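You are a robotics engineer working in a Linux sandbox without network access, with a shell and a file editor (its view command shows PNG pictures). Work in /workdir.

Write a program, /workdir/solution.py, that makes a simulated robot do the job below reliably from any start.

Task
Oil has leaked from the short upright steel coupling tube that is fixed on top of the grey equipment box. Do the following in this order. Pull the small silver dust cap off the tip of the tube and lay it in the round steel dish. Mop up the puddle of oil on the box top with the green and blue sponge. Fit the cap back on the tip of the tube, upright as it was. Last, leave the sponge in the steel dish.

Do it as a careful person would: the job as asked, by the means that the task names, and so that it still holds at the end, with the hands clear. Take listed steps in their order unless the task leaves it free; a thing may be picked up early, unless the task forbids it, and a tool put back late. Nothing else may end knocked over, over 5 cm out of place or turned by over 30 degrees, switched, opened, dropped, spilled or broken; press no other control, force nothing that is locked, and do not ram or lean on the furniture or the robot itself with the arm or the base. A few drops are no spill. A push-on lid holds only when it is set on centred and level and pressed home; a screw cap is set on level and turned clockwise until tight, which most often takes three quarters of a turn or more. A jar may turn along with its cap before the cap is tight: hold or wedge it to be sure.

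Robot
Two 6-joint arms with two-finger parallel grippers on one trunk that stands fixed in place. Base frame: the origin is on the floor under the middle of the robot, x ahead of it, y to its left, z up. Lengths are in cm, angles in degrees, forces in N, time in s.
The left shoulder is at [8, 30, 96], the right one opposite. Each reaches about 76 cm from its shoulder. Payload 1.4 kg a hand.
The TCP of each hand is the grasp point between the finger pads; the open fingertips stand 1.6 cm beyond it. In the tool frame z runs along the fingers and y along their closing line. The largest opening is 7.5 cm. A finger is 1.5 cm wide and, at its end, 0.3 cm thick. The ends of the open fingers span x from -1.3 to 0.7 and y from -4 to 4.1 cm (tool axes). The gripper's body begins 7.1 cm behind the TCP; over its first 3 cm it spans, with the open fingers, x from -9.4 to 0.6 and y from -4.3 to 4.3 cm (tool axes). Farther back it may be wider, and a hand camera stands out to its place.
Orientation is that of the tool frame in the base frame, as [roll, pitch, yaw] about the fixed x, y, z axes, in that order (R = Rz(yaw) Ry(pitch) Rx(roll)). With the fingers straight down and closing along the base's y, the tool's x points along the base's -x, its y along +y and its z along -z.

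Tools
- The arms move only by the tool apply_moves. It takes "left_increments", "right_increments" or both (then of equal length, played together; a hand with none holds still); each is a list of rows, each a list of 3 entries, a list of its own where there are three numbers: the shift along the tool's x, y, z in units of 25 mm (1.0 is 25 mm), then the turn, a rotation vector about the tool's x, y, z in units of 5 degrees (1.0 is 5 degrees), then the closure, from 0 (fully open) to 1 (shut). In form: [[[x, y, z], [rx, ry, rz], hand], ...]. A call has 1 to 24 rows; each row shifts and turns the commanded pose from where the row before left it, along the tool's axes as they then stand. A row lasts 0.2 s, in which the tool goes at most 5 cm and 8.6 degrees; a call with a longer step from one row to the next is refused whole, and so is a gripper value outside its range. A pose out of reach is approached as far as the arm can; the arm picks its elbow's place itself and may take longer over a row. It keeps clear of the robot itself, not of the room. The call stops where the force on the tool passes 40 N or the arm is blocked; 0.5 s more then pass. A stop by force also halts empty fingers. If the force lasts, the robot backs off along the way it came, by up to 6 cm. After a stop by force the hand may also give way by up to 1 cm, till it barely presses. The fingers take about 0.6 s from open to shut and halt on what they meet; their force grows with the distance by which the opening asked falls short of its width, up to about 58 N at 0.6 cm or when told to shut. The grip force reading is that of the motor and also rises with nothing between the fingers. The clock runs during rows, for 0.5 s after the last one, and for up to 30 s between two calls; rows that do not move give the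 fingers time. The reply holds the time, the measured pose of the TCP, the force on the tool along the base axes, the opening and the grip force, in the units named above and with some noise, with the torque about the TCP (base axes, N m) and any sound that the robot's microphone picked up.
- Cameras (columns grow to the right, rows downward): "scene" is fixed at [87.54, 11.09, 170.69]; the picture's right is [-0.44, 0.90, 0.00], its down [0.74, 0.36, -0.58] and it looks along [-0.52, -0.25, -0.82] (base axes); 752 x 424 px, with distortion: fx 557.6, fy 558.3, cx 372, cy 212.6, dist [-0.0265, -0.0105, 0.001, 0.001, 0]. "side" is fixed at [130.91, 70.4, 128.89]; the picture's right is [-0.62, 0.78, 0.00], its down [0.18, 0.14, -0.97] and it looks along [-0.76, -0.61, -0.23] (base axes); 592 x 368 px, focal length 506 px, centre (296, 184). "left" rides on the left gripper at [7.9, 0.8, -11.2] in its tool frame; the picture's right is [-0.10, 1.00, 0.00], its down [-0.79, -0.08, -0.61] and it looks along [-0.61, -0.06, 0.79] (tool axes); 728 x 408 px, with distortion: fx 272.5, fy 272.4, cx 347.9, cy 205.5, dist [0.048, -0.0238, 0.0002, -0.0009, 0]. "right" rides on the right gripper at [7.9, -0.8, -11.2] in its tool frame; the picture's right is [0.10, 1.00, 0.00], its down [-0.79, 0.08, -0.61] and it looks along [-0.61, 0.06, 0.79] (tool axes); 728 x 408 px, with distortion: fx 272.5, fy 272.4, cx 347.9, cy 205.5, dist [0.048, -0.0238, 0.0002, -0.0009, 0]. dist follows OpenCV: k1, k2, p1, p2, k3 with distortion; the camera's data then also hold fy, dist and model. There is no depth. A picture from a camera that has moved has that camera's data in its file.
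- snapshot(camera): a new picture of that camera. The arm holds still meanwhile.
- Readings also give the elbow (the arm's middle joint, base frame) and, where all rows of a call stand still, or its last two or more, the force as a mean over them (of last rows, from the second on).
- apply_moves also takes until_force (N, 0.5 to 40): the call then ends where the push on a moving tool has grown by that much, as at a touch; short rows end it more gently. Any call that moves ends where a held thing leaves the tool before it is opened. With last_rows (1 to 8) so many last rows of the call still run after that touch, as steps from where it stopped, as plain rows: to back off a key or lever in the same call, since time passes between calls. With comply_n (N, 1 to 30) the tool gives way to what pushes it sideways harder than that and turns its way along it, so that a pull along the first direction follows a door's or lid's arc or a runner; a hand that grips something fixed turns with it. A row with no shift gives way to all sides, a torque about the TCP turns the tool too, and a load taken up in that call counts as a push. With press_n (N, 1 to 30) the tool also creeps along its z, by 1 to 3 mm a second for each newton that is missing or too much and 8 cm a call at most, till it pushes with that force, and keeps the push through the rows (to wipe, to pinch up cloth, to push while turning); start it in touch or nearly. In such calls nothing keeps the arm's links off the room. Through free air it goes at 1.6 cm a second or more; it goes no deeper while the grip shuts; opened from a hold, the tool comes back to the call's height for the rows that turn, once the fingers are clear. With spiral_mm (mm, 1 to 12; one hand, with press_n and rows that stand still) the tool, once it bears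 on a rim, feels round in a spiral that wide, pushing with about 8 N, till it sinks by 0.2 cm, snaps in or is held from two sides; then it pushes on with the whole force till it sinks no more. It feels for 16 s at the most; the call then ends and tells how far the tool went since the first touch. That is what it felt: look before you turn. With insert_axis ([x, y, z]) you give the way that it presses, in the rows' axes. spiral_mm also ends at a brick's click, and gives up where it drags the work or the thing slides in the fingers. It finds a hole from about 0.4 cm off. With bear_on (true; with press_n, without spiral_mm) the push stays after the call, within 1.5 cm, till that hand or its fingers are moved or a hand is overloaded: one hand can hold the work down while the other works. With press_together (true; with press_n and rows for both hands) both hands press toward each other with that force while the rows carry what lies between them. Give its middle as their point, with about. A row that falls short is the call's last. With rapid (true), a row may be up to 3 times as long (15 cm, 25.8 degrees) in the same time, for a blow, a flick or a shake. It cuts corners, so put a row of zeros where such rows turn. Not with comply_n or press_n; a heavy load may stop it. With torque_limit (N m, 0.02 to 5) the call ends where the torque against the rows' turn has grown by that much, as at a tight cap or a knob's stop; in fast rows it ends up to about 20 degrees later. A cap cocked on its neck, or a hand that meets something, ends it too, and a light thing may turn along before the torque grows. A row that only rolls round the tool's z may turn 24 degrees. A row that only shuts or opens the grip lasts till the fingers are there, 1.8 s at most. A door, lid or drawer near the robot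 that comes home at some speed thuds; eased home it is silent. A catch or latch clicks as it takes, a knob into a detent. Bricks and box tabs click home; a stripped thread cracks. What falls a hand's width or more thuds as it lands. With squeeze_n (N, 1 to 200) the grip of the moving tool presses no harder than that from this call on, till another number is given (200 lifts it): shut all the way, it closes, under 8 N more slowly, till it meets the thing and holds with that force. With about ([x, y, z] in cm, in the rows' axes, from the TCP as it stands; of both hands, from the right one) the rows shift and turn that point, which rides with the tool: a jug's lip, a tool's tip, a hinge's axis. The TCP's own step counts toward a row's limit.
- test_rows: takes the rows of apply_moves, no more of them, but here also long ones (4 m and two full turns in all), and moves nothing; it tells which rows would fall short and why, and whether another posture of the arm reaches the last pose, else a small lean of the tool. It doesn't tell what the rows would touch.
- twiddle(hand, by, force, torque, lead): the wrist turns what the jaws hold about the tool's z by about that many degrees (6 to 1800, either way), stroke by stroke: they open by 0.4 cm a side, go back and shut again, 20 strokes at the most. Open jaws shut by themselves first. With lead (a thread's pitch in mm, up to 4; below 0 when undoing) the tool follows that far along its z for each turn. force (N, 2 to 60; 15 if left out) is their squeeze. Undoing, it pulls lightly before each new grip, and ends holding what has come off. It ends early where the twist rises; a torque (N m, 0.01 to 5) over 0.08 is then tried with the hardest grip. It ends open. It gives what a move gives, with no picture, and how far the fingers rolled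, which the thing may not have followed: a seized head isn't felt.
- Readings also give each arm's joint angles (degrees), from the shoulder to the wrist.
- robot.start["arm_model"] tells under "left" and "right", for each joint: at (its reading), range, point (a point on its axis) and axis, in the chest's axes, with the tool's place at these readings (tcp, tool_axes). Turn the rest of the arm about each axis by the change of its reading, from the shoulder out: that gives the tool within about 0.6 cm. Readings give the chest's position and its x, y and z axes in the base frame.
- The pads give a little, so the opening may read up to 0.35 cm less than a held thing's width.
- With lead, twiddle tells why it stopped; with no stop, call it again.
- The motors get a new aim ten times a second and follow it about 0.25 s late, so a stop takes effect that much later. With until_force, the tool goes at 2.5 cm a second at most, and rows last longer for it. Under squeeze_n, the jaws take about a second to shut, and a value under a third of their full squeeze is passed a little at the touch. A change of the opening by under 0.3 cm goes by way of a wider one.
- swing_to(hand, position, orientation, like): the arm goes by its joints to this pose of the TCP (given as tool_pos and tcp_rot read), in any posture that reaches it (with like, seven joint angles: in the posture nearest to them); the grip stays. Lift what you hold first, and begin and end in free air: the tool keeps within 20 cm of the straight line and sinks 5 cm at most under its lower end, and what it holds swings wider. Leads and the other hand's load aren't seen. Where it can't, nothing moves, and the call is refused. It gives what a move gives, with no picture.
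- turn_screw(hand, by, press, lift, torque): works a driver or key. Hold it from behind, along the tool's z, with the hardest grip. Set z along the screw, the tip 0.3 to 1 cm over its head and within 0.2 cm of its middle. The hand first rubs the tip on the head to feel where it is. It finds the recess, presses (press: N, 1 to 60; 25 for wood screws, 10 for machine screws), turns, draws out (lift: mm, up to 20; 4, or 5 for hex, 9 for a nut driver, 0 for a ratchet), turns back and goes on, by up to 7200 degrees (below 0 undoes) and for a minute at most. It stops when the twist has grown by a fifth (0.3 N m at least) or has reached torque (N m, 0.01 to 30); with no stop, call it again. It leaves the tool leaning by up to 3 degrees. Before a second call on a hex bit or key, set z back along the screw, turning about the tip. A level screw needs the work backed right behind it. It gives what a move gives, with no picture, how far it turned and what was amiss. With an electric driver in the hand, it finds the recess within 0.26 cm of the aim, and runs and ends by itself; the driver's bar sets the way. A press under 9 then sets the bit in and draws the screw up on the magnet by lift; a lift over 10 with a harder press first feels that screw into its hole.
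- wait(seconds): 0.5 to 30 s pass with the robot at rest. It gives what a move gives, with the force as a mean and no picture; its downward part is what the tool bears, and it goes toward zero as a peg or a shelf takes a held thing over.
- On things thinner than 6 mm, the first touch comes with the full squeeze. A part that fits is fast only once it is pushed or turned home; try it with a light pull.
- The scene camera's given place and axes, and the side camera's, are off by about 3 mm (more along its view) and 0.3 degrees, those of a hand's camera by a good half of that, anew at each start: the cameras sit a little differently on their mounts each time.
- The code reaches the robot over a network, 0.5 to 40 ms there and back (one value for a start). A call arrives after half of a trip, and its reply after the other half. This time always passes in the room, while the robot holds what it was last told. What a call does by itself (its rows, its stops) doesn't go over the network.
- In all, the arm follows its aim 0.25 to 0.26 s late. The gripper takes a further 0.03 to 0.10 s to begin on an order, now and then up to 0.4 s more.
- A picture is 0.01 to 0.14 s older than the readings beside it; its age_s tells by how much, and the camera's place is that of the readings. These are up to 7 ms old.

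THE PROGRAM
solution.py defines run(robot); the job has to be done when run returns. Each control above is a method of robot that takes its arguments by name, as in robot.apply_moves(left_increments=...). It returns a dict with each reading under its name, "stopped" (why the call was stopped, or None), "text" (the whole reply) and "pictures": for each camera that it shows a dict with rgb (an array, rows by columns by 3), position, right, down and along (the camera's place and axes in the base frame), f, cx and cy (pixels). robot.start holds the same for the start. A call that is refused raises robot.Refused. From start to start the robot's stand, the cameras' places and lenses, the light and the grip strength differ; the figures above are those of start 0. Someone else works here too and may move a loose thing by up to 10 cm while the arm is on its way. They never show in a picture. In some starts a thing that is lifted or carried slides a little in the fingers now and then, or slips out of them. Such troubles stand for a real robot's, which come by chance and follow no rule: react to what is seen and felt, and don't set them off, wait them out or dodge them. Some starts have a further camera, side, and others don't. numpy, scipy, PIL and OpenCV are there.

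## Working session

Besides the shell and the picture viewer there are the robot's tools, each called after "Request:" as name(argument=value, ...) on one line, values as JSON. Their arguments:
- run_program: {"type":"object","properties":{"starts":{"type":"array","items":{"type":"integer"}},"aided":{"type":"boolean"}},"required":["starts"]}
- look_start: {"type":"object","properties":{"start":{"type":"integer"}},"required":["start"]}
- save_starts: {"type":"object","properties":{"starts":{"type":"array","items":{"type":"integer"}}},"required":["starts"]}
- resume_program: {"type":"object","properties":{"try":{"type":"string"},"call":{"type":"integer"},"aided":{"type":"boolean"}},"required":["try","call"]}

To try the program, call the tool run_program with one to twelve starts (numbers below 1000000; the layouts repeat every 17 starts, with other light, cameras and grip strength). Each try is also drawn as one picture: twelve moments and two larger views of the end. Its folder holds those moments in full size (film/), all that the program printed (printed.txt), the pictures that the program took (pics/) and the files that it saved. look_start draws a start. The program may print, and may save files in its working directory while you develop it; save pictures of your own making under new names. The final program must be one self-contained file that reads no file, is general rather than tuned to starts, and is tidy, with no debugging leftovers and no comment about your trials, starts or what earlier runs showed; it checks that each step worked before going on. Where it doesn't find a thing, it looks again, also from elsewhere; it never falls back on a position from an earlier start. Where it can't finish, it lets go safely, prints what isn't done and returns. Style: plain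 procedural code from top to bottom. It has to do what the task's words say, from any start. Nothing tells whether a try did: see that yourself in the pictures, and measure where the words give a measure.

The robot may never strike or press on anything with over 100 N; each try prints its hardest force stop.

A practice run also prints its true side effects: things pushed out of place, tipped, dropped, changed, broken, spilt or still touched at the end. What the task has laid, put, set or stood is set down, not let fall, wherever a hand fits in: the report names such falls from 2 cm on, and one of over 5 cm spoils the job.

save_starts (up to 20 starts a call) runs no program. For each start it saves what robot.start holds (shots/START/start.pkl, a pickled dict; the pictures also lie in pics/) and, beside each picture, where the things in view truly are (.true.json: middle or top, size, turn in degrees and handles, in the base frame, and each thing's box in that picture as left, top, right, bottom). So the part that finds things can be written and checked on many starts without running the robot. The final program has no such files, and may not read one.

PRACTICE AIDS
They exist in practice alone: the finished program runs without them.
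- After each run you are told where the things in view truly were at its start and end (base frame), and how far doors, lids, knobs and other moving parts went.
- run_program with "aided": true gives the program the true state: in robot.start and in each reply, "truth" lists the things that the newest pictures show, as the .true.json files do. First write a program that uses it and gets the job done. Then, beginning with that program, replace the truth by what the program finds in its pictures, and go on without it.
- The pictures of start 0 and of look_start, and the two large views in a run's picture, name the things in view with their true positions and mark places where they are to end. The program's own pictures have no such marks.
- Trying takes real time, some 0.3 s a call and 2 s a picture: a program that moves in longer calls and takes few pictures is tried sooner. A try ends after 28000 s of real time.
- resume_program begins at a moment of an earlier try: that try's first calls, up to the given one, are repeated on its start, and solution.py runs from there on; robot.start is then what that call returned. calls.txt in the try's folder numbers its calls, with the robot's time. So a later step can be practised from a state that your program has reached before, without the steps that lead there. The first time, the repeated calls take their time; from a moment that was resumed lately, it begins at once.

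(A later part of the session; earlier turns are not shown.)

```bash
cd /workdir && wc -l tmp/main.py && sed -n 1,420p tmp/main.py
```

```text
1095 tmp/main.py
"""Pull the dust cap off the coupling, mop up the oil, refit the cap and leave the sponge in the dish.

The right arm does the work, guided by the camera on its hand. Lengths are in cm, forces in N.
"""
from types import SimpleNamespace

import cv2
import numpy as np
from numpy.linalg import norm
from scipy.optimize import least_squares
from scipy.spatial.transform import Rotation

UP = np.array([0.0, 0.0, 1.0])

# The arm. Its third joint is rigid.
JOINTS = [0, 1, 3, 4, 5, 6]
STIFFNESS = np.array([80.0, 80.0, 80.0, 10.0, 10.0, 10.0]) * 100  # N cm / rad
FRICTION = np.radians([0.13, 0.65, 0.25, 0.22, 0.22, 0.2])  # how far a joint trails its command
NIMBLE = [0, 2, 3]  # swivel, elbow and wrist pitch: the joints for small corrections
FULL_OPENING = 7.5
FINGERTIPS = np.array([[0.45, -3.93, 1.6], [0.45, 3.93, 1.6]])  # corners that the camera sees, tool frame
UNDERSIDE = np.array([[0.7, side * y, z] for side in (-1, 1) for y, z in ((2.5, 1.6), (2.6, 0), (3, -2), (3.5, -4))]
                     + [[1.5, 0, -1], [2.7, 0, -3], [4, 0, -5], [10, -3, -10], [10, 1.5, -10]])  # fingers, sight, camera
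TILT = 30.0  # the fingers lean forward by this much, which gives the arm its reach
FAST, SLOW = 2.0, 0.4  # cm a row
FIRM, GENTLE = 40, 5  # squeeze

# The things. Heights are taken from the box top.
CAP_WIDTH, CAP_HEIGHT, CAP_OPENING = 2.2, 1.7, 4.5
CAP_SEAT, TUBE_TIP, TUBE_RADIUS = 3.4, 4.6, 2.1
DISH_RADIUS, DISH_FLOOR_RADIUS, DISH_FLOOR, DISH_RIM = 7.5, 6.1, 1.4, 4.3
SPONGE_LENGTH, SPONGE_WIDTH, SPONGE_HEIGHT = 9.0, 6.0, 3.2

arm = SimpleNamespace()
world = SimpleNamespace()


class Failed(Exception):
    """A step cannot be finished."""


class Slipped(Exception):
    """The held thing, of the given width, has left the fingers."""


# ---------------------------------------------------------------- geometry

def turned(rotvec):
    return Rotation.from_rotvec(rotvec).as_matrix()


def rotvec(matrix):
    return Rotation.from_matrix(matrix).as_rotvec()


def heading(yaw):
    return np.array([np.cos(yaw), np.sin(yaw), 0.0])


def across(yaw):
    return heading(yaw + np.pi / 2)


def bearing(point):
    """The direction in which the arm's first joint sees a point."""
    x, y = point[:2] - arm.points[0][:2]
    return np.arctan2(y, x)


def facing(yaw, tilt=TILT):
    """Fingers down and leaning toward yaw, with a level closing line."""
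    return turned(yaw * UP) @ turned([0, -np.radians(tilt), 0]) @ np.diag([-1.0, 1.0, -1.0])


def at_height(point, z):
    return np.array([point[0], point[1], z])


def apart(a, b):
    return norm(a[..., :2] - b[..., :2], axis=-1)


def ground(points):
    """The height of the box top, or of what stands on it, under these points."""
    yaw, to_dish = world.rest[1], apart(points, world.dish)
    offsets = (points - world.sponge) @ np.array([heading(yaw), across(yaw)]).T
    on_sponge = (abs(offsets) < [SPONGE_LENGTH / 2, SPONGE_WIDTH / 2]).all(-1)
    return world.top + np.select(
        [apart(points, world.tube) < TUBE_RADIUS, to_dish < DISH_FLOOR_RADIUS, to_dish < DISH_RADIUS, on_sponge],
        [TUBE_TIP, DISH_FLOOR, DISH_RIM, SPONGE_HEIGHT])


# ---------------------------------------------------------------- moving the arm

def forward(q):
    """Position, orientation and Jacobian of the TCP at these joint angles."""
    turn, shift, axes, points = np.eye(3), np.zeros(3), [], []
    for axis, point, step in zip(arm.axes, arm.points, turned(arm.axes * (q - arm.home)[:, None])):
        axes.append(turn @ axis)
        points.append(turn @ point + shift)
        shift, turn = shift + turn @ (point - step @ point), turn @ step
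    tcp = turn @ arm.home_tcp + shift
    return tcp, turn @ arm.home_turn, np.vstack([np.cross(axes, tcp - points).T, np.transpose(axes)])


def inverse(position, turn, q):
    """The joint angles near q that give this pose, or None."""
    for _ in range(30):
        tcp, now, jacobian = forward(q)
        miss = np.r_[position - tcp, rotvec(turn @ now.T)]
        if norm(miss) < 1e-4:
            return q
        q = q + np.clip(np.linalg.lstsq(jacobian, miss, rcond=None)[0], -0.3, 0.3)
    return None


def reachable(position, turn):
    q = inverse(position, turn @ arm.skew.T, arm.home)
    return q is not None and (q > arm.range[:, 0] + 0.05).all() and (q < arm.range[:, 1] - 0.05).all()


def within_reach(position, turn):
    """That orientation, leant forward as much further as the reach to the position demands, or None."""
    for extra in np.radians(np.arange(0, 41, 2)):
        leant = turned(-extra * across(bearing(position))) @ turn
        if reachable(position, leant):
            return leant
    return None


def hand_turn():
    return arm.turn @ arm.skew


def take_readings(reply):
    """The TCP's place is read more finely than the joints, so these are trimmed to agree with it."""
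    arm.tcp, arm.gap = np.array(reply["right_tool_pos"], float), reply["right_finger_gap"]
    for sound in ("pop", "snap"):
        if sound in str(reply.get("heard")):
            arm.heard = sound
    joints = np.radians(reply["right_joint angles"])[JOINTS]
    position, _, jacobian = forward(joints)
    arm.joints = joints + np.linalg.pinv(jacobian[:3]) @ (arm.tcp - position)
    arm.turn = forward(arm.joints)[1]


def start_arm(robot):
    model = robot.start["arm_model"]["right"]
    chest, chest_axes = np.array(robot.start["chest position"]), np.array(robot.start["chest axes"])
    axes = np.array(model["axis"])[JOINTS] @ chest_axes
    arm.robot = robot
    arm.axes = axes / norm(axes, axis=1, keepdims=True)
    arm.points = chest + np.array(model["point"])[JOINTS] @ chest_axes
    arm.home, arm.range = np.radians(model["at"])[JOINTS], np.radians(model["range"])[JOINTS]
    arm.home_tcp = chest + np.array(model["tcp"]) @ chest_axes
    arm.home_turn = turned(rotvec((np.array(model["tool_axes"]) @ chest_axes).T))
    arm.skew = np.eye(3)  # from the tool's orientation as read to the true one
    arm.camera_shift = np.zeros(3)  # from the camera's place as given to the true one, tool frame
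    arm.closure, arm.holding, arm.heard = 0.0, None, None
    take_readings(robot.start)
    arm.command, arm.lead = arm.joints, np.zeros(6)


def play(rows, **options):
    """Run rows. Tells whether they ran to their end; if not, the command starts anew where the arm stands."""
    reply = arm.robot.apply_moves(right_increments=rows, **options)
    take_readings(reply)
    complete = not reply["stopped"] and "out of reach" not in reply["text"]
    if not complete:
        arm.command, arm.lead = arm.joints, np.zeros(6)
    if arm.holding and arm.gap < 0.7 * arm.holding:
        width, arm.holding = arm.holding, None
        raise Slipped(width)
    return complete


def send(commands):
    """Play joint commands as rows. Tells whether all of them ran."""
    rows, (position, turn, _), q = [], forward(arm.command), arm.command
    for command in commands:
        parts = int(np.degrees(abs(command - q).max()) / 3.5) + 1
        for part in np.linspace(q, command, parts + 1)[1:]:
            new_position, new_turn, _ = forward(part)
            shift, swing = turn.T @ (new_position - position), np.degrees(rotvec(turn.T @ new_turn))
            rows.append([list(shift / 2.5), list(swing / 5), arm.closure])
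            position, turn = new_position, new_turn
        q = command
    arm.command = q
    return all(play(rows[first:first + 24]) for first in range(0, len(rows), 24))


def eased(count):
    return 0.5 - 0.5 * np.cos(np.pi * np.arange(1, count + 1) / count)


def move(goal, turn, speed=FAST, push=0.0):
    """Go straight to a pose and end pushing down with that force (up, below zero).

    Each joint is commanded ahead by its friction and by what the push bends it.
    """
    start, swing = arm.tcp, rotvec(arm.turn.T @ turn @ arm.skew.T)
    count = int(1.5 * max(norm(goal - start) / speed, np.degrees(norm(swing)) / 4, abs(push) / 4)) + 2
    q, strain, lead, commands = arm.joints, arm.command - arm.joints - arm.lead, np.zeros(6), []
    for share in eased(count):
        before, q = q, inverse(start + share * (goal - start), arm.turn @ turned(share * swing), q)
        if q is None or (q < arm.range[:, 0]).any() or (q > arm.range[:, 1]).any():
            raise Failed("a place is out of reach")
        lead = np.where(abs(q - before) > np.radians(0.05), np.sign(q - before) * FRICTION, lead)
        bend = -push * forward(q)[2][2] / STIFFNESS
        commands.append(q + lead + share * bend + (1 - share) * strain)
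    arm.lead = lead
    return send(commands + commands[-1:])


def nudge(shift, speed=SLOW):
    """Shift the TCP a little while the shoulder, which sticks most, rests."""
    count = int(norm(shift) / speed) + 1
    steps = [np.zeros(6)]
    for _ in range(count):
        step = steps[-1].copy()
        step[NIMBLE] += np.linalg.solve(forward(arm.joints + step)[2][:3, NIMBLE], shift / count)
        steps.append(step)
    lead = np.clip(2 * steps[-1], -FRICTION, FRICTION)
    start, arm.lead = arm.command - arm.lead + lead, lead
    return send([start + step for step in steps[1:] + steps[-1:]])


def settle(goal, within):
    for _ in range(8):
        if norm((goal - arm.tcp) * [1, 1, 0.6]) < within:
            return
        nudge(0.8 * (goal - arm.tcp))


def go(goal, turn, speed=FAST, within=0.5):
    """Move through free air, and correct till the TCP is that near."""
    turn = within_reach(goal, turn)
    if turn is None:
        raise Failed("a place is out of reach")
    if not (move(goal, turn, speed) or move(goal, turn, SLOW)):
        raise Failed("the arm was stopped on its way")
    settle(goal, within)


def relax():
    """Take all strain off the joints."""
    arm.lead = np.zeros(6)
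    send(np.linspace(arm.command, arm.joints, 4)[1:])


def rise(z, speed=FAST):
    if arm.tcp[2] < z - 0.3:
        go(at_height(arm.tcp, z), hand_turn(), speed, within=1.0)


def set_fingers(opening, squeeze=FIRM):
    arm.closure, arm.holding = float(1 - opening / FULL_OPENING), None
    play([[[0, 0, 0], [0, 0, 0], arm.closure]] * 3, squeeze_n=squeeze)


def grasp(point, width, tolerance, squeeze):
    """Shut the fingers on a thing and note how its point lies in the hand. Tells whether they hold that width."""
    set_fingers(0, squeeze)
    if abs(arm.gap - width) > tolerance:
        return False
    arm.holding, arm.held = arm.gap, in_hand(point)
    arm.tilt = np.degrees(np.arccos(-hand_turn()[2, 2]))
    return True


def in_hand(point):
    return hand_turn().T @ (point - arm.tcp)


def held_point():
    return arm.tcp + hand_turn() @ arm.held


def carry(point, yaw, speed=FAST, within=0.5):
    """Bring the held thing's point there, upright as it was gripped."""
    turn = facing(yaw, arm.tilt)
    go(point - turn @ arm.held, turn, speed, within)


def set_down(point, yaw, opening):
    """Lower the held thing till it rests on something at about that point, let it go and rise."""
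    carry(point + 1.2 * UP, yaw, 2 * SLOW, within=0.4)
    aim = held_point()[2]
    for depth in (0.4, 0.9, 1.4, 1.9, 2.4):
        nudge((point[2] - depth - aim) * UP)
        aim = point[2] - depth
        if held_point()[2] > aim + 0.6:
            relax()
            set_fingers(opening)
            rise(world.clear, 2 * SLOW)
            return
    raise Failed("there is nothing to set the thing on")


def park_left_arm(robot):
    """Lift the idle hand and move it outward, clear of the working one."""
    position = np.array(robot.start["left_tool_pos"])
    turn = Rotation.from_euler("xyz", robot.start["left_tcp_rot"], degrees=True).as_matrix()
    shoulder = arm.points[1] * [1, -1, 1]
    for shift in ([0, 0, max(shoulder[2] + 5 - position[2], 0)], [0, max(shoulder[1] + 14 - position[1], 0), 0]):
        count = int(norm(shift) / FAST) + 1
        robot.apply_moves(left_increments=[[list(turn.T @ shift / count / 2.5), [0, 0, 0], 0]] * count)


# ---------------------------------------------------------------- cameras

def make_view(picture):
    return SimpleNamespace(
        rgb=picture["rgb"], position=np.array(picture["position"], float), edges={},
        axes=np.array([picture["right"], picture["down"], picture["along"]], float),
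        lens=np.array([[picture["f"], 0, picture["cx"]], [0, picture.get("fy", picture["f"]), picture["cy"]], [0, 0, 1]]),
        dist=np.array(picture.get("dist", np.zeros(5)), float))


def rays(view, pixels):
    flat = cv2.undistortPoints(np.asarray(pixels, float).reshape(-1, 1, 2), view.lens, view.dist).reshape(-1, 2)
    along = np.c_[flat, np.ones(len(flat))] @ view.axes
    return along / norm(along, axis=1, keepdims=True)


def project(view, points):
    local = (points - view.position) @ view.axes.T
    depth = np.maximum(local[..., 2], 0.1)
    x, y = local[..., 0] / depth, local[..., 1] / depth
    k1, k2, p1, p2, k3 = view.dist
    r2 = np.minimum(x * x + y * y, 3)
    scale = 1 + r2 * (k1 + r2 * (k2 + r2 * k3))
    u = x * scale + 2 * p1 * x * y + p2 * (r2 + 2 * x * x)
    v = y * scale + 2 * p2 * x * y + p1 * (r2 + 2 * y * y)
    return np.stack([u * view.lens[0, 0] + view.lens[0, 2], v * view.lens[1, 1] + view.lens[1, 2]], -1)


def true_vertical(view):
    """The direction in which the room's upright edges meet, or None where too few show."""
    grey = cv2.cvtColor(view.rgb, cv2.COLOR_RGB2GRAY)
    lines = cv2.createLineSegmentDetector().detect(grey)[0].reshape(-1, 4)
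    length = norm(lines[:, :2] - lines[:, 2:], axis=1)
    u, v = np.clip((lines[:, :2] + lines[:, 2:]) / 2, 0, np.array(grey.shape[::-1]) - 1).astype(int).T
    on_gripper = (abs(u - view.lens[0, 2]) < 215) & (v > 150) & (cv2.erode(grey, np.ones((5, 5)))[v, u] < 60)
    keep = (length > 18) & ~on_gripper
    lines, length = lines[keep], length[keep]
    normals = np.cross(rays(view, lines[:, :2]), rays(view, lines[:, 2:]))
    normals /= norm(normals, axis=1, keepdims=True)
    spread = np.radians(0.15 + 12 / length)
    steps = np.radians(np.arange(-8, 8.01, 0.25))
    tries = np.stack(np.meshgrid(steps, steps, [1.0]), -1).reshape(-1, 3)
    up = tries[(np.exp(-0.5 * (tries @ normals.T / spread) ** 2) @ length).argmax()]
    for _ in range(8):
        weighted = normals[:, :2].T * np.exp(-0.25 * (normals @ up / spread) ** 2) / spread ** 2
        information = weighted @ normals[:, :2] + np.eye(2)
        up = np.r_[np.linalg.solve(information, -weighted @ normals[:, 2]), 1]
    return up / norm(up) if np.linalg.eigvalsh(information)[0] > np.radians(0.5) ** -2 else None


def look():
    """A picture from the hand, with the camera's pose set plumb."""
    view = make_view(arm.robot.snapshot(camera="right")["pictures"]["right"])
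    up = true_vertical(view)
    if up is not None:
        arm.skew = arm.turn.T @ turned(np.cross(up, UP)) @ arm.turn
    fix = arm.turn @ arm.skew @ arm.turn.T
    view.axes = view.axes @ fix.T
    view.position = arm.tcp + fix @ (view.position - arm.tcp + arm.turn @ arm.camera_shift)
    return view


def look_at(point, back, height, side=0.0):
    """Look from that far behind, above and left of a point; where that is out of reach, from where the hand is."""
    yaw = bearing(point)
    goal = point - back * heading(yaw) + side * across(yaw) + height * UP
    if within_reach(goal, facing(bearing(goal))) is not None:
        rise(min(goal[2], world.clear))
        go(goal, facing(bearing(goal)), within=1.0)
    return look()


def calibrate_camera(views):
    """Find the camera's true place on the hand from the tips of the open fingers. The last view is the present one."""
    view, zoom, half = views[-1], 4, 14
    grey = np.max([cv2.cvtColor(v.rgb, cv2.COLOR_RGB2GRAY) for v in views], axis=0)
    turn = hand_turn()
    tips, seen = arm.tcp + FINGERTIPS @ turn.T, []
    for corner in project(view, tips).round().astype(int) - half:
        patch = grey[corner[1]:corner[1] + 2 * half, corner[0]:corner[0] + 2 * half]
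        patch = cv2.resize(patch, None, fx=zoom, fy=zoom, interpolation=cv2.INTER_CUBIC)
        dark = (patch < np.percentile(patch, [5, 60]).mean()).astype(np.uint8)
        _, labels, stats, _ = cv2.connectedComponentsWithStats(dark)
        v, u = np.nonzero(labels == 1 + stats[1:, cv2.CC_STAT_AREA].argmax())
        seen.append(corner + (np.array([u[v < v.min() + 2 * zoom].mean(), v.min()]) + 0.5) / zoom - 0.5)
    away = np.eye(3) - np.einsum("ni,nj->nij", *[rays(view, seen)] * 2)
    shift = np.linalg.solve(away.sum(0), np.einsum("nij,nj->i", away, tips - view.position))
    if norm(shift) < 0.8:
        arm.camera_shift = arm.camera_shift + turn.T @ shift


# ---------------------------------------------------------------- finding the round steel things by their edges

def arc(radius, z, first, last, count):
    """Points and tangents on a level circle; angle zero faces the camera."""
    a = np.radians(np.linspace(first, last, count))
    return np.c_[radius * np.cos(a), radius * np.sin(a), np.full(count, z), -np.sin(a), np.cos(a), np.zeros(count)]


def flanks(radius, low, high, count):
    """Points and tangents on both outlines of an upright cylinder."""
    return np.array([[0.08 * radius, side * radius, z, 0, 0, 1] for side in (-1, 1) for z in np.linspace(low, high, count)])


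def lying_cap(angle):
    """Points and tangents on a cap that lies on its side, with the stripes that it mirrors along its axis."""
    axis = heading(angle) * np.sign(np.cos(angle))
    side = np.cross(axis, [1, 0, 1]) / norm(np.cross(axis, [1, 0, 1]))
    front = np.cross(side, axis)
    rims = [np.r_[end * axis + 1.08 * (np.cos(a) * side + np.sin(a) * front), np.cos(a) * front - np.sin(a) * side]
            for end, last in ((0.85, 360), (-0.85, 170)) for a in np.radians(np.arange(15, last, 20))]
```

```bash
cd /workdir && sed -n 420,860p tmp/main.py
```

```text
            for end, last in ((0.85, 360), (-0.85, 170)) for a in np.radians(np.arange(15, last, 20))]
    stripes = [np.r_[along * axis + 1.1 * (np.cos(a) * side + np.sin(a) * front), axis]
               for a in np.radians([0, 10, 50, 70, 90, 110, 130, 170, 180]) for along in (-0.5, 0, 0.5)]
    return np.array(rims + stripes) + [0, 0, CAP_WIDTH / 2, 0, 0, 0]


COLLAR = np.vstack([arc(1.45, 3.39, -130, 130, 18), arc(1.47, 2.66, -70, 70, 12), arc(1.57, 1.51, -70, 70, 12),
                    flanks(1.7, 1.8, 2.3, 4), flanks(1.6, 2.7, 3.2, 4)])
BARE_TUBE = np.vstack([COLLAR, flanks(0.88, 3.7, 4.3, 6)])
HELD_CAP = np.vstack([arc(1.06, 0, -75, 75, 16), arc(0.99, 1.52, -45, 45, 8), arc(0.99, 1.69, 135, 225, 10)])
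CAP = np.vstack([arc(1.12, 0, -70, 70, 8), arc(1.02, 1.58, -70, 70, 12), arc(1.05, 1.69, 100, 260, 16),
                 flanks(1.12, 0.2, 1.4, 6)])
LYING_CAPS = [lying_cap(angle) for angle in np.arange(8) * np.pi / 8]
CAPPED_TUBE = np.vstack([COLLAR, CAP + [0, 0, CAP_SEAT, 0, 0, 0]])
DISH = np.vstack([arc(7.3, 4.15, 0, 350, 36), arc(7.0, 3.85, 5, 355, 36), arc(6.11, 1.48, 95, 265, 18)])


def edge_field(view, blur):
    """Strength and doubled direction of the picture's edges, much the same for faint and strong ones."""
    if blur not in view.edges:
        image = cv2.GaussianBlur(view.rgb.astype(np.float32), (0, 0), blur)
        gx, gy = cv2.Scharr(image, -1, 1, 0) / 32, cv2.Scharr(image, -1, 0, 1) / 32
        xx, xy, yy = (gx * gx).mean(2), (gx * gy).mean(2), (gy * gy).mean(2)
        size = np.sqrt(xx + yy) + 1e-6
        view.edges[blur] = np.dstack([xx - yy, 2 * xy]) / (size * (size + 6 / max(blur, 1)))[..., None]
    return view.edges[blur]


def frames_toward(view, places):
    """At each place, upright axes of which the first points toward the camera."""
    toward = (view.position - places) * [1, 1, 0]
    toward /= norm(toward, axis=-1, keepdims=True)
    return np.stack([toward, np.cross(UP, toward), np.broadcast_to(UP, toward.shape)], axis=-2)


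def match(view, model, places, blur):
    """How well the model's edges show with its foot at each place: 1 at best, 0 by chance."""
    scores = []
    for chunk in np.array_split(places, len(places) // 3000 + 1):
        frames = frames_toward(view, chunk)
        points = chunk[:, None] + model[:, :3] @ frames
        pixels = project(view, points)
        tx, ty = np.moveaxis(project(view, points + 0.05 * model[:, 3:] @ frames) - pixels, -1, 0)
        field = cv2.remap(edge_field(view, blur), pixels.astype(np.float32), None, cv2.INTER_LINEAR)
        agreement = (field[..., 0] * (ty * ty - tx * tx) - field[..., 1] * 2 * tx * ty) / (tx * tx + ty * ty + 1e-12)
        scores.append(agreement.mean(1))
    return np.concatenate(scores)


def refine(view, model, place, sideways, deep=0.0, level=False):
    """The best place and its score within that much across and along the line of sight; with level, at the same height."""
    z, pixel = place[2], norm(place - view.position) / view.lens[0, 0]
    for step, blur in ((pixel, 1.0), (pixel / 3, 0.7), (pixel / 9, 0.7)):
        sight = (place - view.position) / norm(place - view.position)
        right = np.cross(sight, UP) / norm(sight[:2])
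        steps = step * np.arange(-round(sideways / step), round(sideways / step) + 1)
        offsets = np.stack(np.meshgrid(steps, steps, np.linspace(-deep, deep, 9 if deep else 1)), -1).reshape(-1, 3)
        places = place + offsets @ np.array([right, np.cross(sight, right), sight])
        if level:
            places = view.position + (places - view.position) * (z - view.position[2]) / (places[:, 2:] - view.position[2])
        scores = match(view, model, places, blur)
        place, sideways, deep = places[scores.argmax()], 1.4 * step, deep / 3
    return place, scores.max()


def track(view, model, place, sideways):
    """Follow a thing to its place in this view. Its size tells its distance only roughly, and counts half."""
    near, _ = refine(view, model, place, sideways)
    sized, score = refine(view, model, near, 0.15, 0.8)
    return (near + sized) / 2, score


def search(view, model, centre, radius, deep=0.0):
    """The best place and its score within a radius of the centre, at or about its height."""
    rows, columns = view.rgb.shape[:2]
    sight = rays(view, np.mgrid[0:columns:2, -40:rows:2].reshape(2, -1).T)
    sight = sight[sight[:, 2] < -0.25]
    places = view.position + sight * (centre[2] - view.position[2]) / sight[:, 2:]
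    places = places[apart(places, centre) < radius]
    if not len(places):
        return centre, 0.0
    scores, found = match(view, model, places, 1.5), []
    for _ in range(4):
        place = places[scores.argmax()]
        scores[apart(places, place) < 0.6] = -1
        found.append(refine(view, model, place, norm(place - view.position) / 90, deep, level=not deep))
    return max(found, key=lambda item: item[1])


def see_loose_cap(views, centre, radius):
    """The foot of the likeliest cap in several views, its axis' direction if it lies on its side, and the score."""
    step, count, total = max(radius / 60, 0.08), len(LYING_CAPS), 0
    steps = np.arange(-radius, radius, step)
    places = (centre + np.stack(np.meshgrid(steps, steps, [0.0]), -1)).reshape(-1, 3)
    places[:, 2] = ground(places)
    for view in views:
        scores = np.array([match(view, model, places, 0.7 + 4 * step) for model in LYING_CAPS + [CAP]]).T
        x, y, _ = (view.position - places).T
        seen_as = (np.arange(count) - np.round(np.arctan2(y, x) / np.pi * count).astype(int)[:, None]) % count
        scores[:, :count] = np.take_along_axis(scores, seen_as, 1)
        slack = np.ones((round(0.6 / step) | 1,) * 2)  # the views disagree by a few millimetres
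        total = total + cv2.dilate(scores.reshape(len(steps), len(steps), -1), slack) / len(views)
    total = cv2.blur(total, (3, 3)).reshape(len(places), -1)
    place, pose = np.unravel_index(total.argmax(), total.shape)
    return places[place], np.pi * pose / count if pose < count else None, total.max()


def shows_mouth(views, foot):
    """Whether a standing cap is upside down: its hollow is darker by the near rim than on the far wall."""
    patches, ratios = (arc(0.7, CAP_HEIGHT, -90, 90, 12), arc(0.45, CAP_HEIGHT, 125, 235, 12)), []
    for view in views:
        place = refine(view, CAP, foot, 0.4, level=True)[0]
        grey = cv2.GaussianBlur(view.rgb.mean(2), (0, 0), 0.7)
        pixels = project(view, place + np.array(patches)[..., :3] @ frames_toward(view, place))
        near, far = np.median(cv2.remap(grey, pixels.astype(np.float32), None, cv2.INTER_LINEAR), axis=1)
        ratios.append((far + 1) / (near + 1))
    return np.median(ratios) > 1.22


# ---------------------------------------------------------------- finding the sponge and the oil by their colours

def balanced(view):
    """The picture without its colour cast."""
    image = cv2.GaussianBlur(view.rgb.astype(np.float32), (0, 0), 0.6)
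    greys = image[::4, ::4].reshape(-1, 3)
    greys = greys[(greys.min(1) > 50) & (greys.max(1) < 235)]
    return image / np.median(greys / greys.mean(1, keepdims=True), axis=0)


def green_layer():
    """Corner points of the sponge's green layer, from the middle of its top."""
    a = np.radians([0, 30, 60, 90])
    corner = np.c_[3.87 + 0.7 * np.cos(a), 2.44 + 0.7 * np.sin(a)]
    return np.array([[sx * x, sy * y, z] for x, y in corner for sx in (-1, 1) for sy in (-1, 1) for z in (0, -0.52)])


def outline_misfit(pose, view, outline, layer):
    """Pixels by which each point of the outline lies outside the green layer in that pose."""
    local = (pose[:3] + layer @ turned(pose[3] * UP).T - view.position) @ view.axes.T
    flat = local[:, :2] / np.maximum(local[:, 2:], 0.1)
    hull = flat[cv2.convexHull(flat.astype(np.float32), returnPoints=False).ravel()]
    sides = np.roll(hull, -1, axis=0) - hull
    normals = sides[:, ::-1] * [1, -1] / (norm(sides, axis=1, keepdims=True) + 1e-9)
    return (outline @ normals.T - (normals * hull).sum(1)).max(1) * view.lens[0, 0] + 0.8


def see_sponge(view):
    """The middle of the sponge's top and the direction of its length, or None."""
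    red, green, blue = np.moveaxis(balanced(view), 2, 0)
    mask = ((green - np.maximum(red, blue)) / (green + 10) > 0.15).astype(np.uint8)
    contours = cv2.findContours(cv2.morphologyEx(mask, cv2.MORPH_OPEN, np.ones((3, 3))),
                                cv2.RETR_EXTERNAL, cv2.CHAIN_APPROX_NONE)[0]
    for contour in sorted(contours, key=cv2.contourArea, reverse=True)[:3]:
        pixels = contour[:, 0]
        inside = (pixels.min(1) > 1) & (pixels < np.array(mask.shape[::-1]) - 2).all(1)
        if cv2.contourArea(contour) < 250 or inside.mean() < 0.75:
            continue
        sight = rays(view, pixels[inside])
        if sight[:, 2].max() > -0.05:
            continue
        middle, (a, b), angle = cv2.minAreaRect((sight[:, :2] / -sight[:, 2:]).astype(np.float32))
        drop = np.sqrt(1.1 * SPONGE_LENGTH * SPONGE_WIDTH / (a * b))
        local = sight @ view.axes.T
        fits = [least_squares(outline_misfit, np.r_[view.position + drop * np.r_[middle, -1], np.radians(angle + extra)],
                              loss="cauchy", x_scale=[1, 1, 1, 0.1], max_nfev=40,
                              args=(view, local[:, :2] / local[:, 2:], green_layer())) for extra in (0, 90)]
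        best = min(fits, key=lambda fit: fit.cost)
        if np.mean(abs(best.fun) < 1.5) > 0.7:
            top, yaw = best.x[:3], best.x[3]
            return top, bearing(top) + (yaw - bearing(top) + np.pi / 2) % np.pi - np.pi / 2
    return None


def see_oil(views, centre, radius):
    """Points of the box top that look olive in two views. Reflections move from view to view."""
    steps = np.arange(-radius, radius, 0.1)
    points = centre + np.stack(np.meshgrid(steps, steps, [0.0]), -1)[:, :, 0]
    votes = np.zeros(points.shape[:2])
    for view in views:
        patch = cv2.remap(balanced(view), project(view, points).astype(np.float32), None, cv2.INTER_LINEAR)
        red, green, blue = np.moveaxis(cv2.GaussianBlur(patch, (0, 0), 1.2), 2, 0)
        votes += ((green - blue - 1.5 * abs(red - green + 2)) / (green + 10) > 0.06) & (green < 215)
    mask = ((votes >= 2) & (apart(points, centre) < radius)).astype(np.uint8)
    return points[cv2.morphologyEx(mask, cv2.MORPH_OPEN, np.ones((3, 3))) > 0]


# ---------------------------------------------------------------- finding things, with the arm's help

def look_around(point):
    """Views of the box top about a point, from one place after another."""
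    for side in (0, -10, 10, -20, 20):
        yield look_at(at_height(point, world.top), 10, 17, side)


def survey():
    """Find the height of the box top, the sponge, the tube, the dish and the oil."""
    rise(world.clear)
    seen = see_sponge(make_view(arm.robot.snapshot(camera="scene")["pictures"]["scene"]))
    middle = seen[0] if seen else arm.points[0] + 45 * heading(0.4)
    world.top = (middle[2] if seen else world.clear - 8) - SPONGE_HEIGHT
    views, tubes, dishes, seen = [], [], [], None
    for view in look_around(middle):
        views.append(view)
        seen = seen or see_sponge(view)
        if seen and len(views) > 1:
            foot = seen[0] - SPONGE_HEIGHT * UP
            for earlier in views[len(tubes):]:
                tubes.append(search(earlier, CAPPED_TUBE, foot, 40, deep=1.5))
                dishes.append(search(earlier, DISH, foot, 40, deep=1.5))
            tube, dish = (max(found, key=lambda item: item[1]) for found in (tubes, dishes))
            oil = see_oil(views, at_height(tube[0], foot[2]), 22)
            if tube[1] > 0.4 and dish[1] > 0.35 and len(oil) > 300:
                calibrate_camera(views)
                world.sponge, world.rest, world.tube, world.dish = seen[0], seen, tube[0], dish[0]
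                world.puddle, world.oil, world.capped = np.median(oil, axis=0), None, True
                world.top, world.clear = foot[2], foot[2] + DISH_RIM + 3.8
                return
    raise Failed("the sponge, the tube, the dish and the oil were not all found")


def find_tube():
    """Bring the hand over the tube and see whether the cap is on it."""
    for back, height, side in ((4, 12, 0), (2, 10, 3), (2, 10, -3), (7, 13, 0)):
        view = look_at(world.tube, back, height, side)
        place, score = search(view, COLLAR, world.tube, 2.5, deep=0.7)
        if score > 0.4:
            world.tube = place
            world.capped = refine(view, CAPPED_TUBE, place, 0.2)[1] > refine(view, BARE_TUBE, place, 0.2)[1] - 0.08
            return
    raise Failed("the tube was not found")


def find_dish(height):
    """Bring the hand over the dish, wherever it stands now."""
    for side in (0, -10, 10, None):
        for _ in range(2):
            view = look_at(at_height(world.dish, world.top), 4, height)
            place, score = search(view, DISH, at_height(world.dish, world.top), 14, deep=1.0)
            if score < 0.3:
                break
            moved, world.dish = apart(place, world.dish), place
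            if moved < 2:
                return view
        if side is not None:
            centre = at_height(world.dish, world.top)
            place, score = search(look_at(centre, 10, height + 6, side), DISH, centre, 14, deep=1.0)
            if score > 0.33:
                world.dish = place
    raise Failed("the dish was not found")


def find_sponge():
    seen = see_sponge(look_at(at_height(world.sponge, world.top), 6, 12))
    views = look_around(world.sponge)
    while not seen:
        view = next(views, None)
        if view is None:
            raise Failed("the sponge was not found")
        seen = see_sponge(view)
    world.sponge = seen[0]
    return seen


def find_oil():
    centre = at_height(world.puddle, world.top)
    return see_oil([look_at(centre, back, 11, side) for back, side in ((3, 6), (8, 0), (3, -6))], centre, 10)


def find_cap_in_dish():
    """The foot of the cap that was stood in the dish, or None."""
    for _ in range(2):
        view = find_dish(11)
        floor = world.dish + DISH_FLOOR * UP
        cap, score = search(view, CAP, floor, 5.5)
        go(grip_point(cap, bearing(cap)) + 7 * UP, facing(bearing(cap)))
        cap, score = search(look(), CAP, floor, 5.5)
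        if score > 0.4:
            return cap
    return None


def find_loose_cap():
    """The cap's foot anywhere on the box top, its axis' direction if it lies on its side, and whether it is upright."""
    ahead = 9 * heading(bearing(world.sponge))
    for centre in (world.cap, world.cap, world.dish, world.sponge + ahead, world.tube, world.puddle - ahead) * 2:
        centre = at_height(centre, world.top)
        cap, _, score = see_loose_cap([look_at(centre, 4, 12, side) for side in (-12, 0, 12)], centre, 12)
        if score < 0.27:
            continue
        views = []
        for yaw in bearing(cap) + np.radians([-45, 45, 0]):
            goal = at_height(grip_point(cap, yaw), max(cap[2] + 9, world.clear))
            if within_reach(goal, facing(yaw)) is not None:
                go(goal, facing(yaw))
            views.append(look())
        cap, axis, score = see_loose_cap(views, cap, 1.5)
        if score > 0.29:
            world.cap = cap
            return cap, axis, axis is None and not shows_mouth(views, cap)
    raise Failed("the cap was not found")


# ---------------------------------------------------------------- the cap

def grip_point(foot, yaw):
    """Where the TCP stands to hold a cap: the fingertips end a little above its foot."""
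    return foot - 0.6 * heading(yaw) + 2.05 * UP


def grip_cap_on_tube():
    set_fingers(CAP_OPENING)
    yaw = bearing(world.tube)
    for _ in range(3):
        for above in (2.5, 0):
            go(grip_point(world.tube, yaw) + (CAP_SEAT + above) * UP, facing(yaw), 2 * SLOW, within=0.15)
            world.tube, score = refine(look(), CAPPED_TUBE, world.tube, 0.6, 0.5)
            if score < 0.3:
                break
        else:
            settle(grip_point(world.tube, yaw) + CAP_SEAT * UP, 0.12)
            if grasp(world.tube + CAP_SEAT * UP, CAP_WIDTH, 0.3, FIRM):
                world.tube = refine(look(), COLLAR, world.tube, 0.5)[0]
                world.top, arm.held = world.tube[2], in_hand(world.tube + CAP_SEAT * UP)
                return
            set_fingers(CAP_OPENING)
        find_tube()
    raise Failed("the cap was not gripped on the tube")


def see_held_cap(view, follow):
    """Note how the cap lies in the hand. The fingers hold it midway between them."""
    arm.held = in_hand(follow(view, HELD_CAP, held_point(), 0.6)[0]) * [1, 0, 1]


def pull_cap_off():
    grip_cap_on_tube()
    seat, turn, arm.heard = arm.tcp, hand_turn(), None
    for pull in (2, 4, 6, 8, 10, 12, 15, 18, 22):
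        move(seat + 0.5 * UP, turn, SLOW, push=-pull)
        if arm.heard == "pop" or arm.tcp[2] > seat[2] + 1.5:
            world.capped = False
            relax()
            go(at_height(seat, world.clear), turn, 2 * SLOW)
            see_held_cap(look(), track)
            return
    relax()
    raise Failed("the cap does not come off")


def grip_loose_cap(cap, yaw, axis=None, wary=False):
    """Come down on a cap, grip it and lift it. A wary hand gives up as soon as it does not see it. Tells if it is held."""
    model = CAP if axis is None else lying_cap(axis - yaw)
    for above, radius, needed in ((3, 0.8, 0.3), (0, 0.5, 0.25)):
        go(grip_point(cap, yaw) + above * UP, facing(yaw), 2 * SLOW, within=0.2)
        place, score = search(look(), model, cap, radius)
        if score > needed:
            cap = place
        elif wary:
            return False
    settle(grip_point(cap, yaw), 0.15)
    if not grasp(cap, CAP_WIDTH, 0.3 if axis is None else 0.7, FIRM):
        set_fingers(CAP_OPENING)
    rise(max(world.clear, cap[2] + 5), 2 * SLOW)
    return bool(arm.holding)


def best_approach(cap, axis):
    """The direction from which the hand gets at a cap most freely; along or square to the axis of a lying one."""
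    if axis is None:
        offsets = np.radians([0, -20, 20, -40, 40, -60, 60])
    else:
        along = (axis - bearing(cap) + 0.75 * np.pi) % np.pi - 0.75 * np.pi
        offsets = [along, along + np.pi / 2, along - np.pi / 2, along + np.pi]
    hindrances = []
    for yaw in bearing(cap) + np.array(offsets):
        goal = grip_point(cap, yaw)
        points = goal + UNDERSIDE @ facing(yaw).T
        hindrances.append(np.sum(points[:, 2] < ground(points)) + 0.5 * (not reachable(goal, facing(yaw)))
                          + 100 * (within_reach(goal + 7 * UP, facing(yaw)) is None))
    return bearing(cap) + offsets[np.argmin(hindrances)]


def turn_cap_over():
    """Tip the held cap so far that it falls onto its next face when it is set down, short of the puddle."""
    world.cap = at_height(world.puddle, world.top) - 7 * heading(bearing(world.puddle))
    yaw = bearing(world.cap) - np.pi / 2
    arm.held = in_hand(held_point() + UP)
    carry(world.cap + 7 * UP, bearing(world.cap))
    carry(world.cap + 6 * UP, yaw)
    arm.tilt = -42
    carry(world.cap + 5 * UP, yaw)
    set_down(world.cap + 1.35 * UP, yaw, CAP_OPENING)
    go(at_height(world.cap, world.clear + 2), facing(bearing(world.cap)))


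def fetch_cap():
    """Find the cap wherever it has got to, turn it upright and stand it in the dish."""
    set_fingers(CAP_OPENING)
    for _ in range(10):
        cap, axis, upright = find_loose_cap()
        yaw = best_approach(cap, axis)
        go(at_height(grip_point(cap, yaw), arm.tcp[2]), facing(yaw))
        if grip_loose_cap(cap, yaw, axis):
            if upright:
                stand_cap_in_dish()
                return
            turn_cap_over()
    raise Failed("the cap was not stood up")


def pick_cap_from_dish():
    set_fingers(CAP_OPENING)
    for attempt in range(6):
        cap = find_cap_in_dish() if world.upright else None
        if cap is None:
            fetch_cap()
        elif grip_loose_cap(cap, bearing(cap), wary=attempt < 3):
            return
        elif attempt > 1:
            world.upright = False
    raise Failed("the cap was not gripped")


def set_down_in_dish(height, opening):
    """Set the held thing in the middle of the dish. Its noted point lies that high above its foot."""
    for _ in range(4):
        dish = world.dish
        carry(at_height(dish, world.top + DISH_RIM + 1.5 + height), bearing(dish))
        place, score = search(look(), DISH, at_height(dish, world.top), 14, deep=1.0)
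        if score < 0.28:
            find_dish(world.clear + 2 - world.top)
            continue
        world.dish = place
        if apart(place, dish) < 1.5:
            set_down(place + (DISH_FLOOR + height) * UP, bearing(place), opening)
            return
    raise Failed("the dish was not reached")


def stand_cap_in_dish():
    set_down_in_dish(0, CAP_OPENING)
```

```bash
cd /workdir && sed -n 860,1400p tmp/main.py
```

```text
    set_down_in_dish(0, CAP_OPENING)
    world.cap, world.upright = world.dish + DISH_FLOOR * UP, True


def set_cap_on_tube():
    """Lower the held cap over the tube's tip. Tells whether it went on.

    A cap that lands short is pushed ahead into place as the wrist gives way, so the aim lies short.
    """
    yaw = bearing(world.tube)
    for attempt, short in enumerate((0.35, 0.35, 0.2, 0.55, 0.35)):
        follow = refine if attempt else track
        carry(at_height(world.tube, world.top + TUBE_TIP + 2), yaw)
        view = look()
        see_held_cap(view, follow)
        for count in range(5):
            world.tube = follow(view, BARE_TUBE, world.tube, 0.7)[0]
            miss = world.tube + (TUBE_TIP + 0.5) * UP - short * heading(yaw) - held_point()
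            if count and abs(miss @ across(yaw)) < 0.06 and abs(miss @ heading(yaw)) < 0.12 and abs(miss[2]) < 0.3:
                break
            settle(arm.tcp + miss, 0.08)
            view = look()
        for drop in (held_point()[2] - world.tube[2] - CAP_SEAT + 0.2, 0.8):
            nudge(-drop * UP, SLOW / 2)
            view = look()
            tube, sight = refine(view, COLLAR, world.tube, 0.7)[0], held_point() - view.position
            depth = tube[2] + TUBE_TIP - held_point()[2]
            if not 0.15 < depth < 0.55:
                break
        if depth > 0.3:
            world.capped = True
            return True
        # The cap rests on the tip, which tells its true distance from the camera.
        arm.held = in_hand(view.position + sight * (tube[2] + TUBE_TIP - view.position[2]) / sight[2])
        nudge(2.5 * UP)
    rise(world.clear)
    return False


def press_cap_home():
    """Press the held cap down till it snaps, let it go and see that it is on."""
    seat, turn = arm.tcp, hand_turn()
    for push in (3, 6, 9, 12, 15, 18):
        if arm.heard != "snap":
            move(seat - 0.1 * UP, turn, SLOW, push=push)
    move(seat, turn, SLOW)
    relax()
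    set_fingers(CAP_OPENING)
    rise(world.clear, 2 * SLOW)
    find_tube()
    return world.capped and arm.heard == "snap"


def lay_cap_in_dish():
    for _ in range(3):
        find_tube()
        if world.capped:
            pull_cap_off()
            stand_cap_in_dish()
        else:
            fetch_cap()
        if search(look(), CAP, world.cap, 1.5)[1] > 0.25 or find_cap_in_dish() is not None:
            return
    raise Failed("the cap does not stay in the dish")


def fit_cap_back():
    for _ in range(6):
        if world.capped:
            grip_cap_on_tube()
        else:
            pick_cap_from_dish()
            if not set_cap_on_tube():
                stand_cap_in_dish()
                world.upright = False
                continue
        if press_cap_home():
            return
        world.cap, world.upright = world.tube, False
    if not world.capped:
        raise Failed("the cap does not go on the tube")
    print("Not sure: the cap is on the tube, but it was not heard to snap home.")


# ---------------------------------------------------------------- the sponge

def pick_sponge_up():
    """Grip the sponge across its width."""
    for _ in range(5):
        set_fingers(FULL_OPENING)
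        top, yaw = find_sponge()
        for above in (4.0, 2.3):
            go(top - 0.4 * heading(yaw) + above * UP, facing(yaw), within=0.2)
            seen = see_sponge(look())
            if not seen or apart(seen[0], top) > 1.5:
                break
            top, yaw = seen
        else:
            goal = top - 0.4 * heading(yaw) - 0.6 * UP
            settle(goal + 2.9 * UP, 0.15)
            nudge(goal - arm.tcp)
            if norm(arm.tcp - goal) < 0.7 and grasp(top, SPONGE_WIDTH - 1, 1.3, GENTLE):
                return
            set_fingers(FULL_OPENING)
        rise(world.clear)
    raise Failed("the sponge was not gripped")


def clear_of_things(middle, yaw):
    """The nearest place for the sponge's middle that keeps it off the tube and the dish."""
    frame = np.array([heading(yaw), across(yaw)])
    half = np.array([SPONGE_LENGTH, SPONGE_WIDTH + 1]) / 2
    for thing, radius in ((world.tube, TUBE_RADIUS), (world.dish, DISH_RADIUS)):
        offset = frame @ (thing - middle)
        while norm(offset - np.clip(offset, -half, half)) < radius + 1.2:
            middle = middle - 0.1 * (offset / norm(offset)) @ frame
            offset = frame @ (thing - middle)
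    return middle


def skim_sponge(top, yaw):
    """Carry the sponge to just above a place on the box top: low if the way is free, or else over the things."""
    way = np.linspace(at_height(held_point(), top[2]), top, 12)[1:-1]
    free = all(apart(clear_of_things(point, yaw), point) < 0.6 for point in way)
    height = top[2] + (1.5 if free else TUBE_TIP + 1.5)
    rise(arm.tcp[2] + height - held_point()[2], 2 * SLOW)
    carry(at_height(top, height), yaw)
    if not free:
        carry(top + 1.5 * UP, yaw, 2 * SLOW)


def wipe(oil):
    """Rub the held sponge over these points, lane by lane."""
    centre = at_height(oil.mean(0), world.top + SPONGE_HEIGHT)
    yaw = bearing(centre)
    turn = facing(yaw, arm.tilt)
    along, side = (oil - centre) @ heading(yaw), (oil - centre) @ across(yaw)
    path = []
    for number, lane in enumerate(np.linspace(side.max(), side.min(), int(np.ptp(side) / 2.2) + 2)):
        for end in (along.min() - 1, along.max() + 1)[::(-1) ** number]:
            path.append(clear_of_things(centre + end * heading(yaw) + 0.85 * lane * across(yaw), yaw))
    skim_sponge(path[0], yaw)
    move(path[0] - turn @ arm.held, turn, SLOW)
    for point in path:
        if not move(point - turn @ arm.held, turn, 2 * SLOW, push=3):
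            break
    relax()


def rest_sponge():
    """Put the held sponge back where it lay at first."""
    top, yaw = world.rest
    world.sponge = clear_of_things(at_height(top, world.top + SPONGE_HEIGHT), yaw)
    skim_sponge(world.sponge, yaw)
    set_down(world.sponge, yaw, FULL_OPENING)


def mop_oil_up():
    if world.oil is None:
        world.oil = find_oil()
    if len(world.oil) < 10:
        raise Failed("the oil was not found")
    for _ in range(4):
        pick_sponge_up()
        wipe(world.oil)
        rest_sponge()
        world.oil = find_oil()
        if len(world.oil) < 10:
            return
    print("Not done: some oil is left.")


def leave_sponge_in_dish():
    for _ in range(3):
        pick_sponge_up()
        rise(arm.tcp[2] + world.top + DISH_RIM + 1.5 + SPONGE_HEIGHT - held_point()[2])
        set_down_in_dish(SPONGE_HEIGHT, FULL_OPENING)
        world.sponge = world.dish
        top, _ = find_sponge()
        if apart(top, world.dish) < 2.5 and abs(top[2] - world.dish[2] - DISH_FLOOR - SPONGE_HEIGHT) < 1:
            return
    raise Failed("the sponge does not stay in the dish")


# ---------------------------------------------------------------- the job

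def persist(step):
    """Do a step, and begin it anew when something slips out of the fingers."""
    for _ in range(5):
        try:
            return step()
        except Slipped as slip:
            print("Something slipped out of the fingers.")
            if slip.args[0] > CAP_OPENING - 1:
                world.sponge = arm.tcp
            else:
                world.cap, world.upright = arm.tcp, False
            relax()
            rise(world.clear + 2)
            set_fingers(CAP_OPENING)
            find_tube()
    raise Failed("things keep slipping")


def let_go():
    """Set down what the hand holds, on the spot if no better place can be reached, and lift the hand clear."""
    try:
        if arm.holding and not (world.capped and apart(arm.tcp, world.tube) < 2):
            if arm.holding > CAP_WIDTH + 1:
                rest_sponge()
            else:
                rise(world.clear)
                stand_cap_in_dish()
    except (Failed, Slipped, arm.robot.Refused):
        pass
    try:
        relax()
        set_fingers(FULL_OPENING)
        rise(world.clear + 4)
    except (Failed, Slipped, arm.robot.Refused):
        print("The hand could not be lifted clear.")


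def run(robot):
    steps = [("find the things", survey), ("lay the cap in the dish", lay_cap_in_dish), ("mop up the oil", mop_oil_up),
             ("fit the cap back on", fit_cap_back), ("leave the sponge in the dish", leave_sponge_in_dish)]
    start_arm(robot)
    world.clear = arm.tcp[2] + 10
    try:
        park_left_arm(robot)
        while steps:
            persist(steps[0][1])
            steps.pop(0)
    except (Failed, Slipped, robot.Refused) as trouble:
        let_go()
        print(f"Stopped, as {trouble}. Not done: {', '.join(name for name, _ in steps)}.")
```

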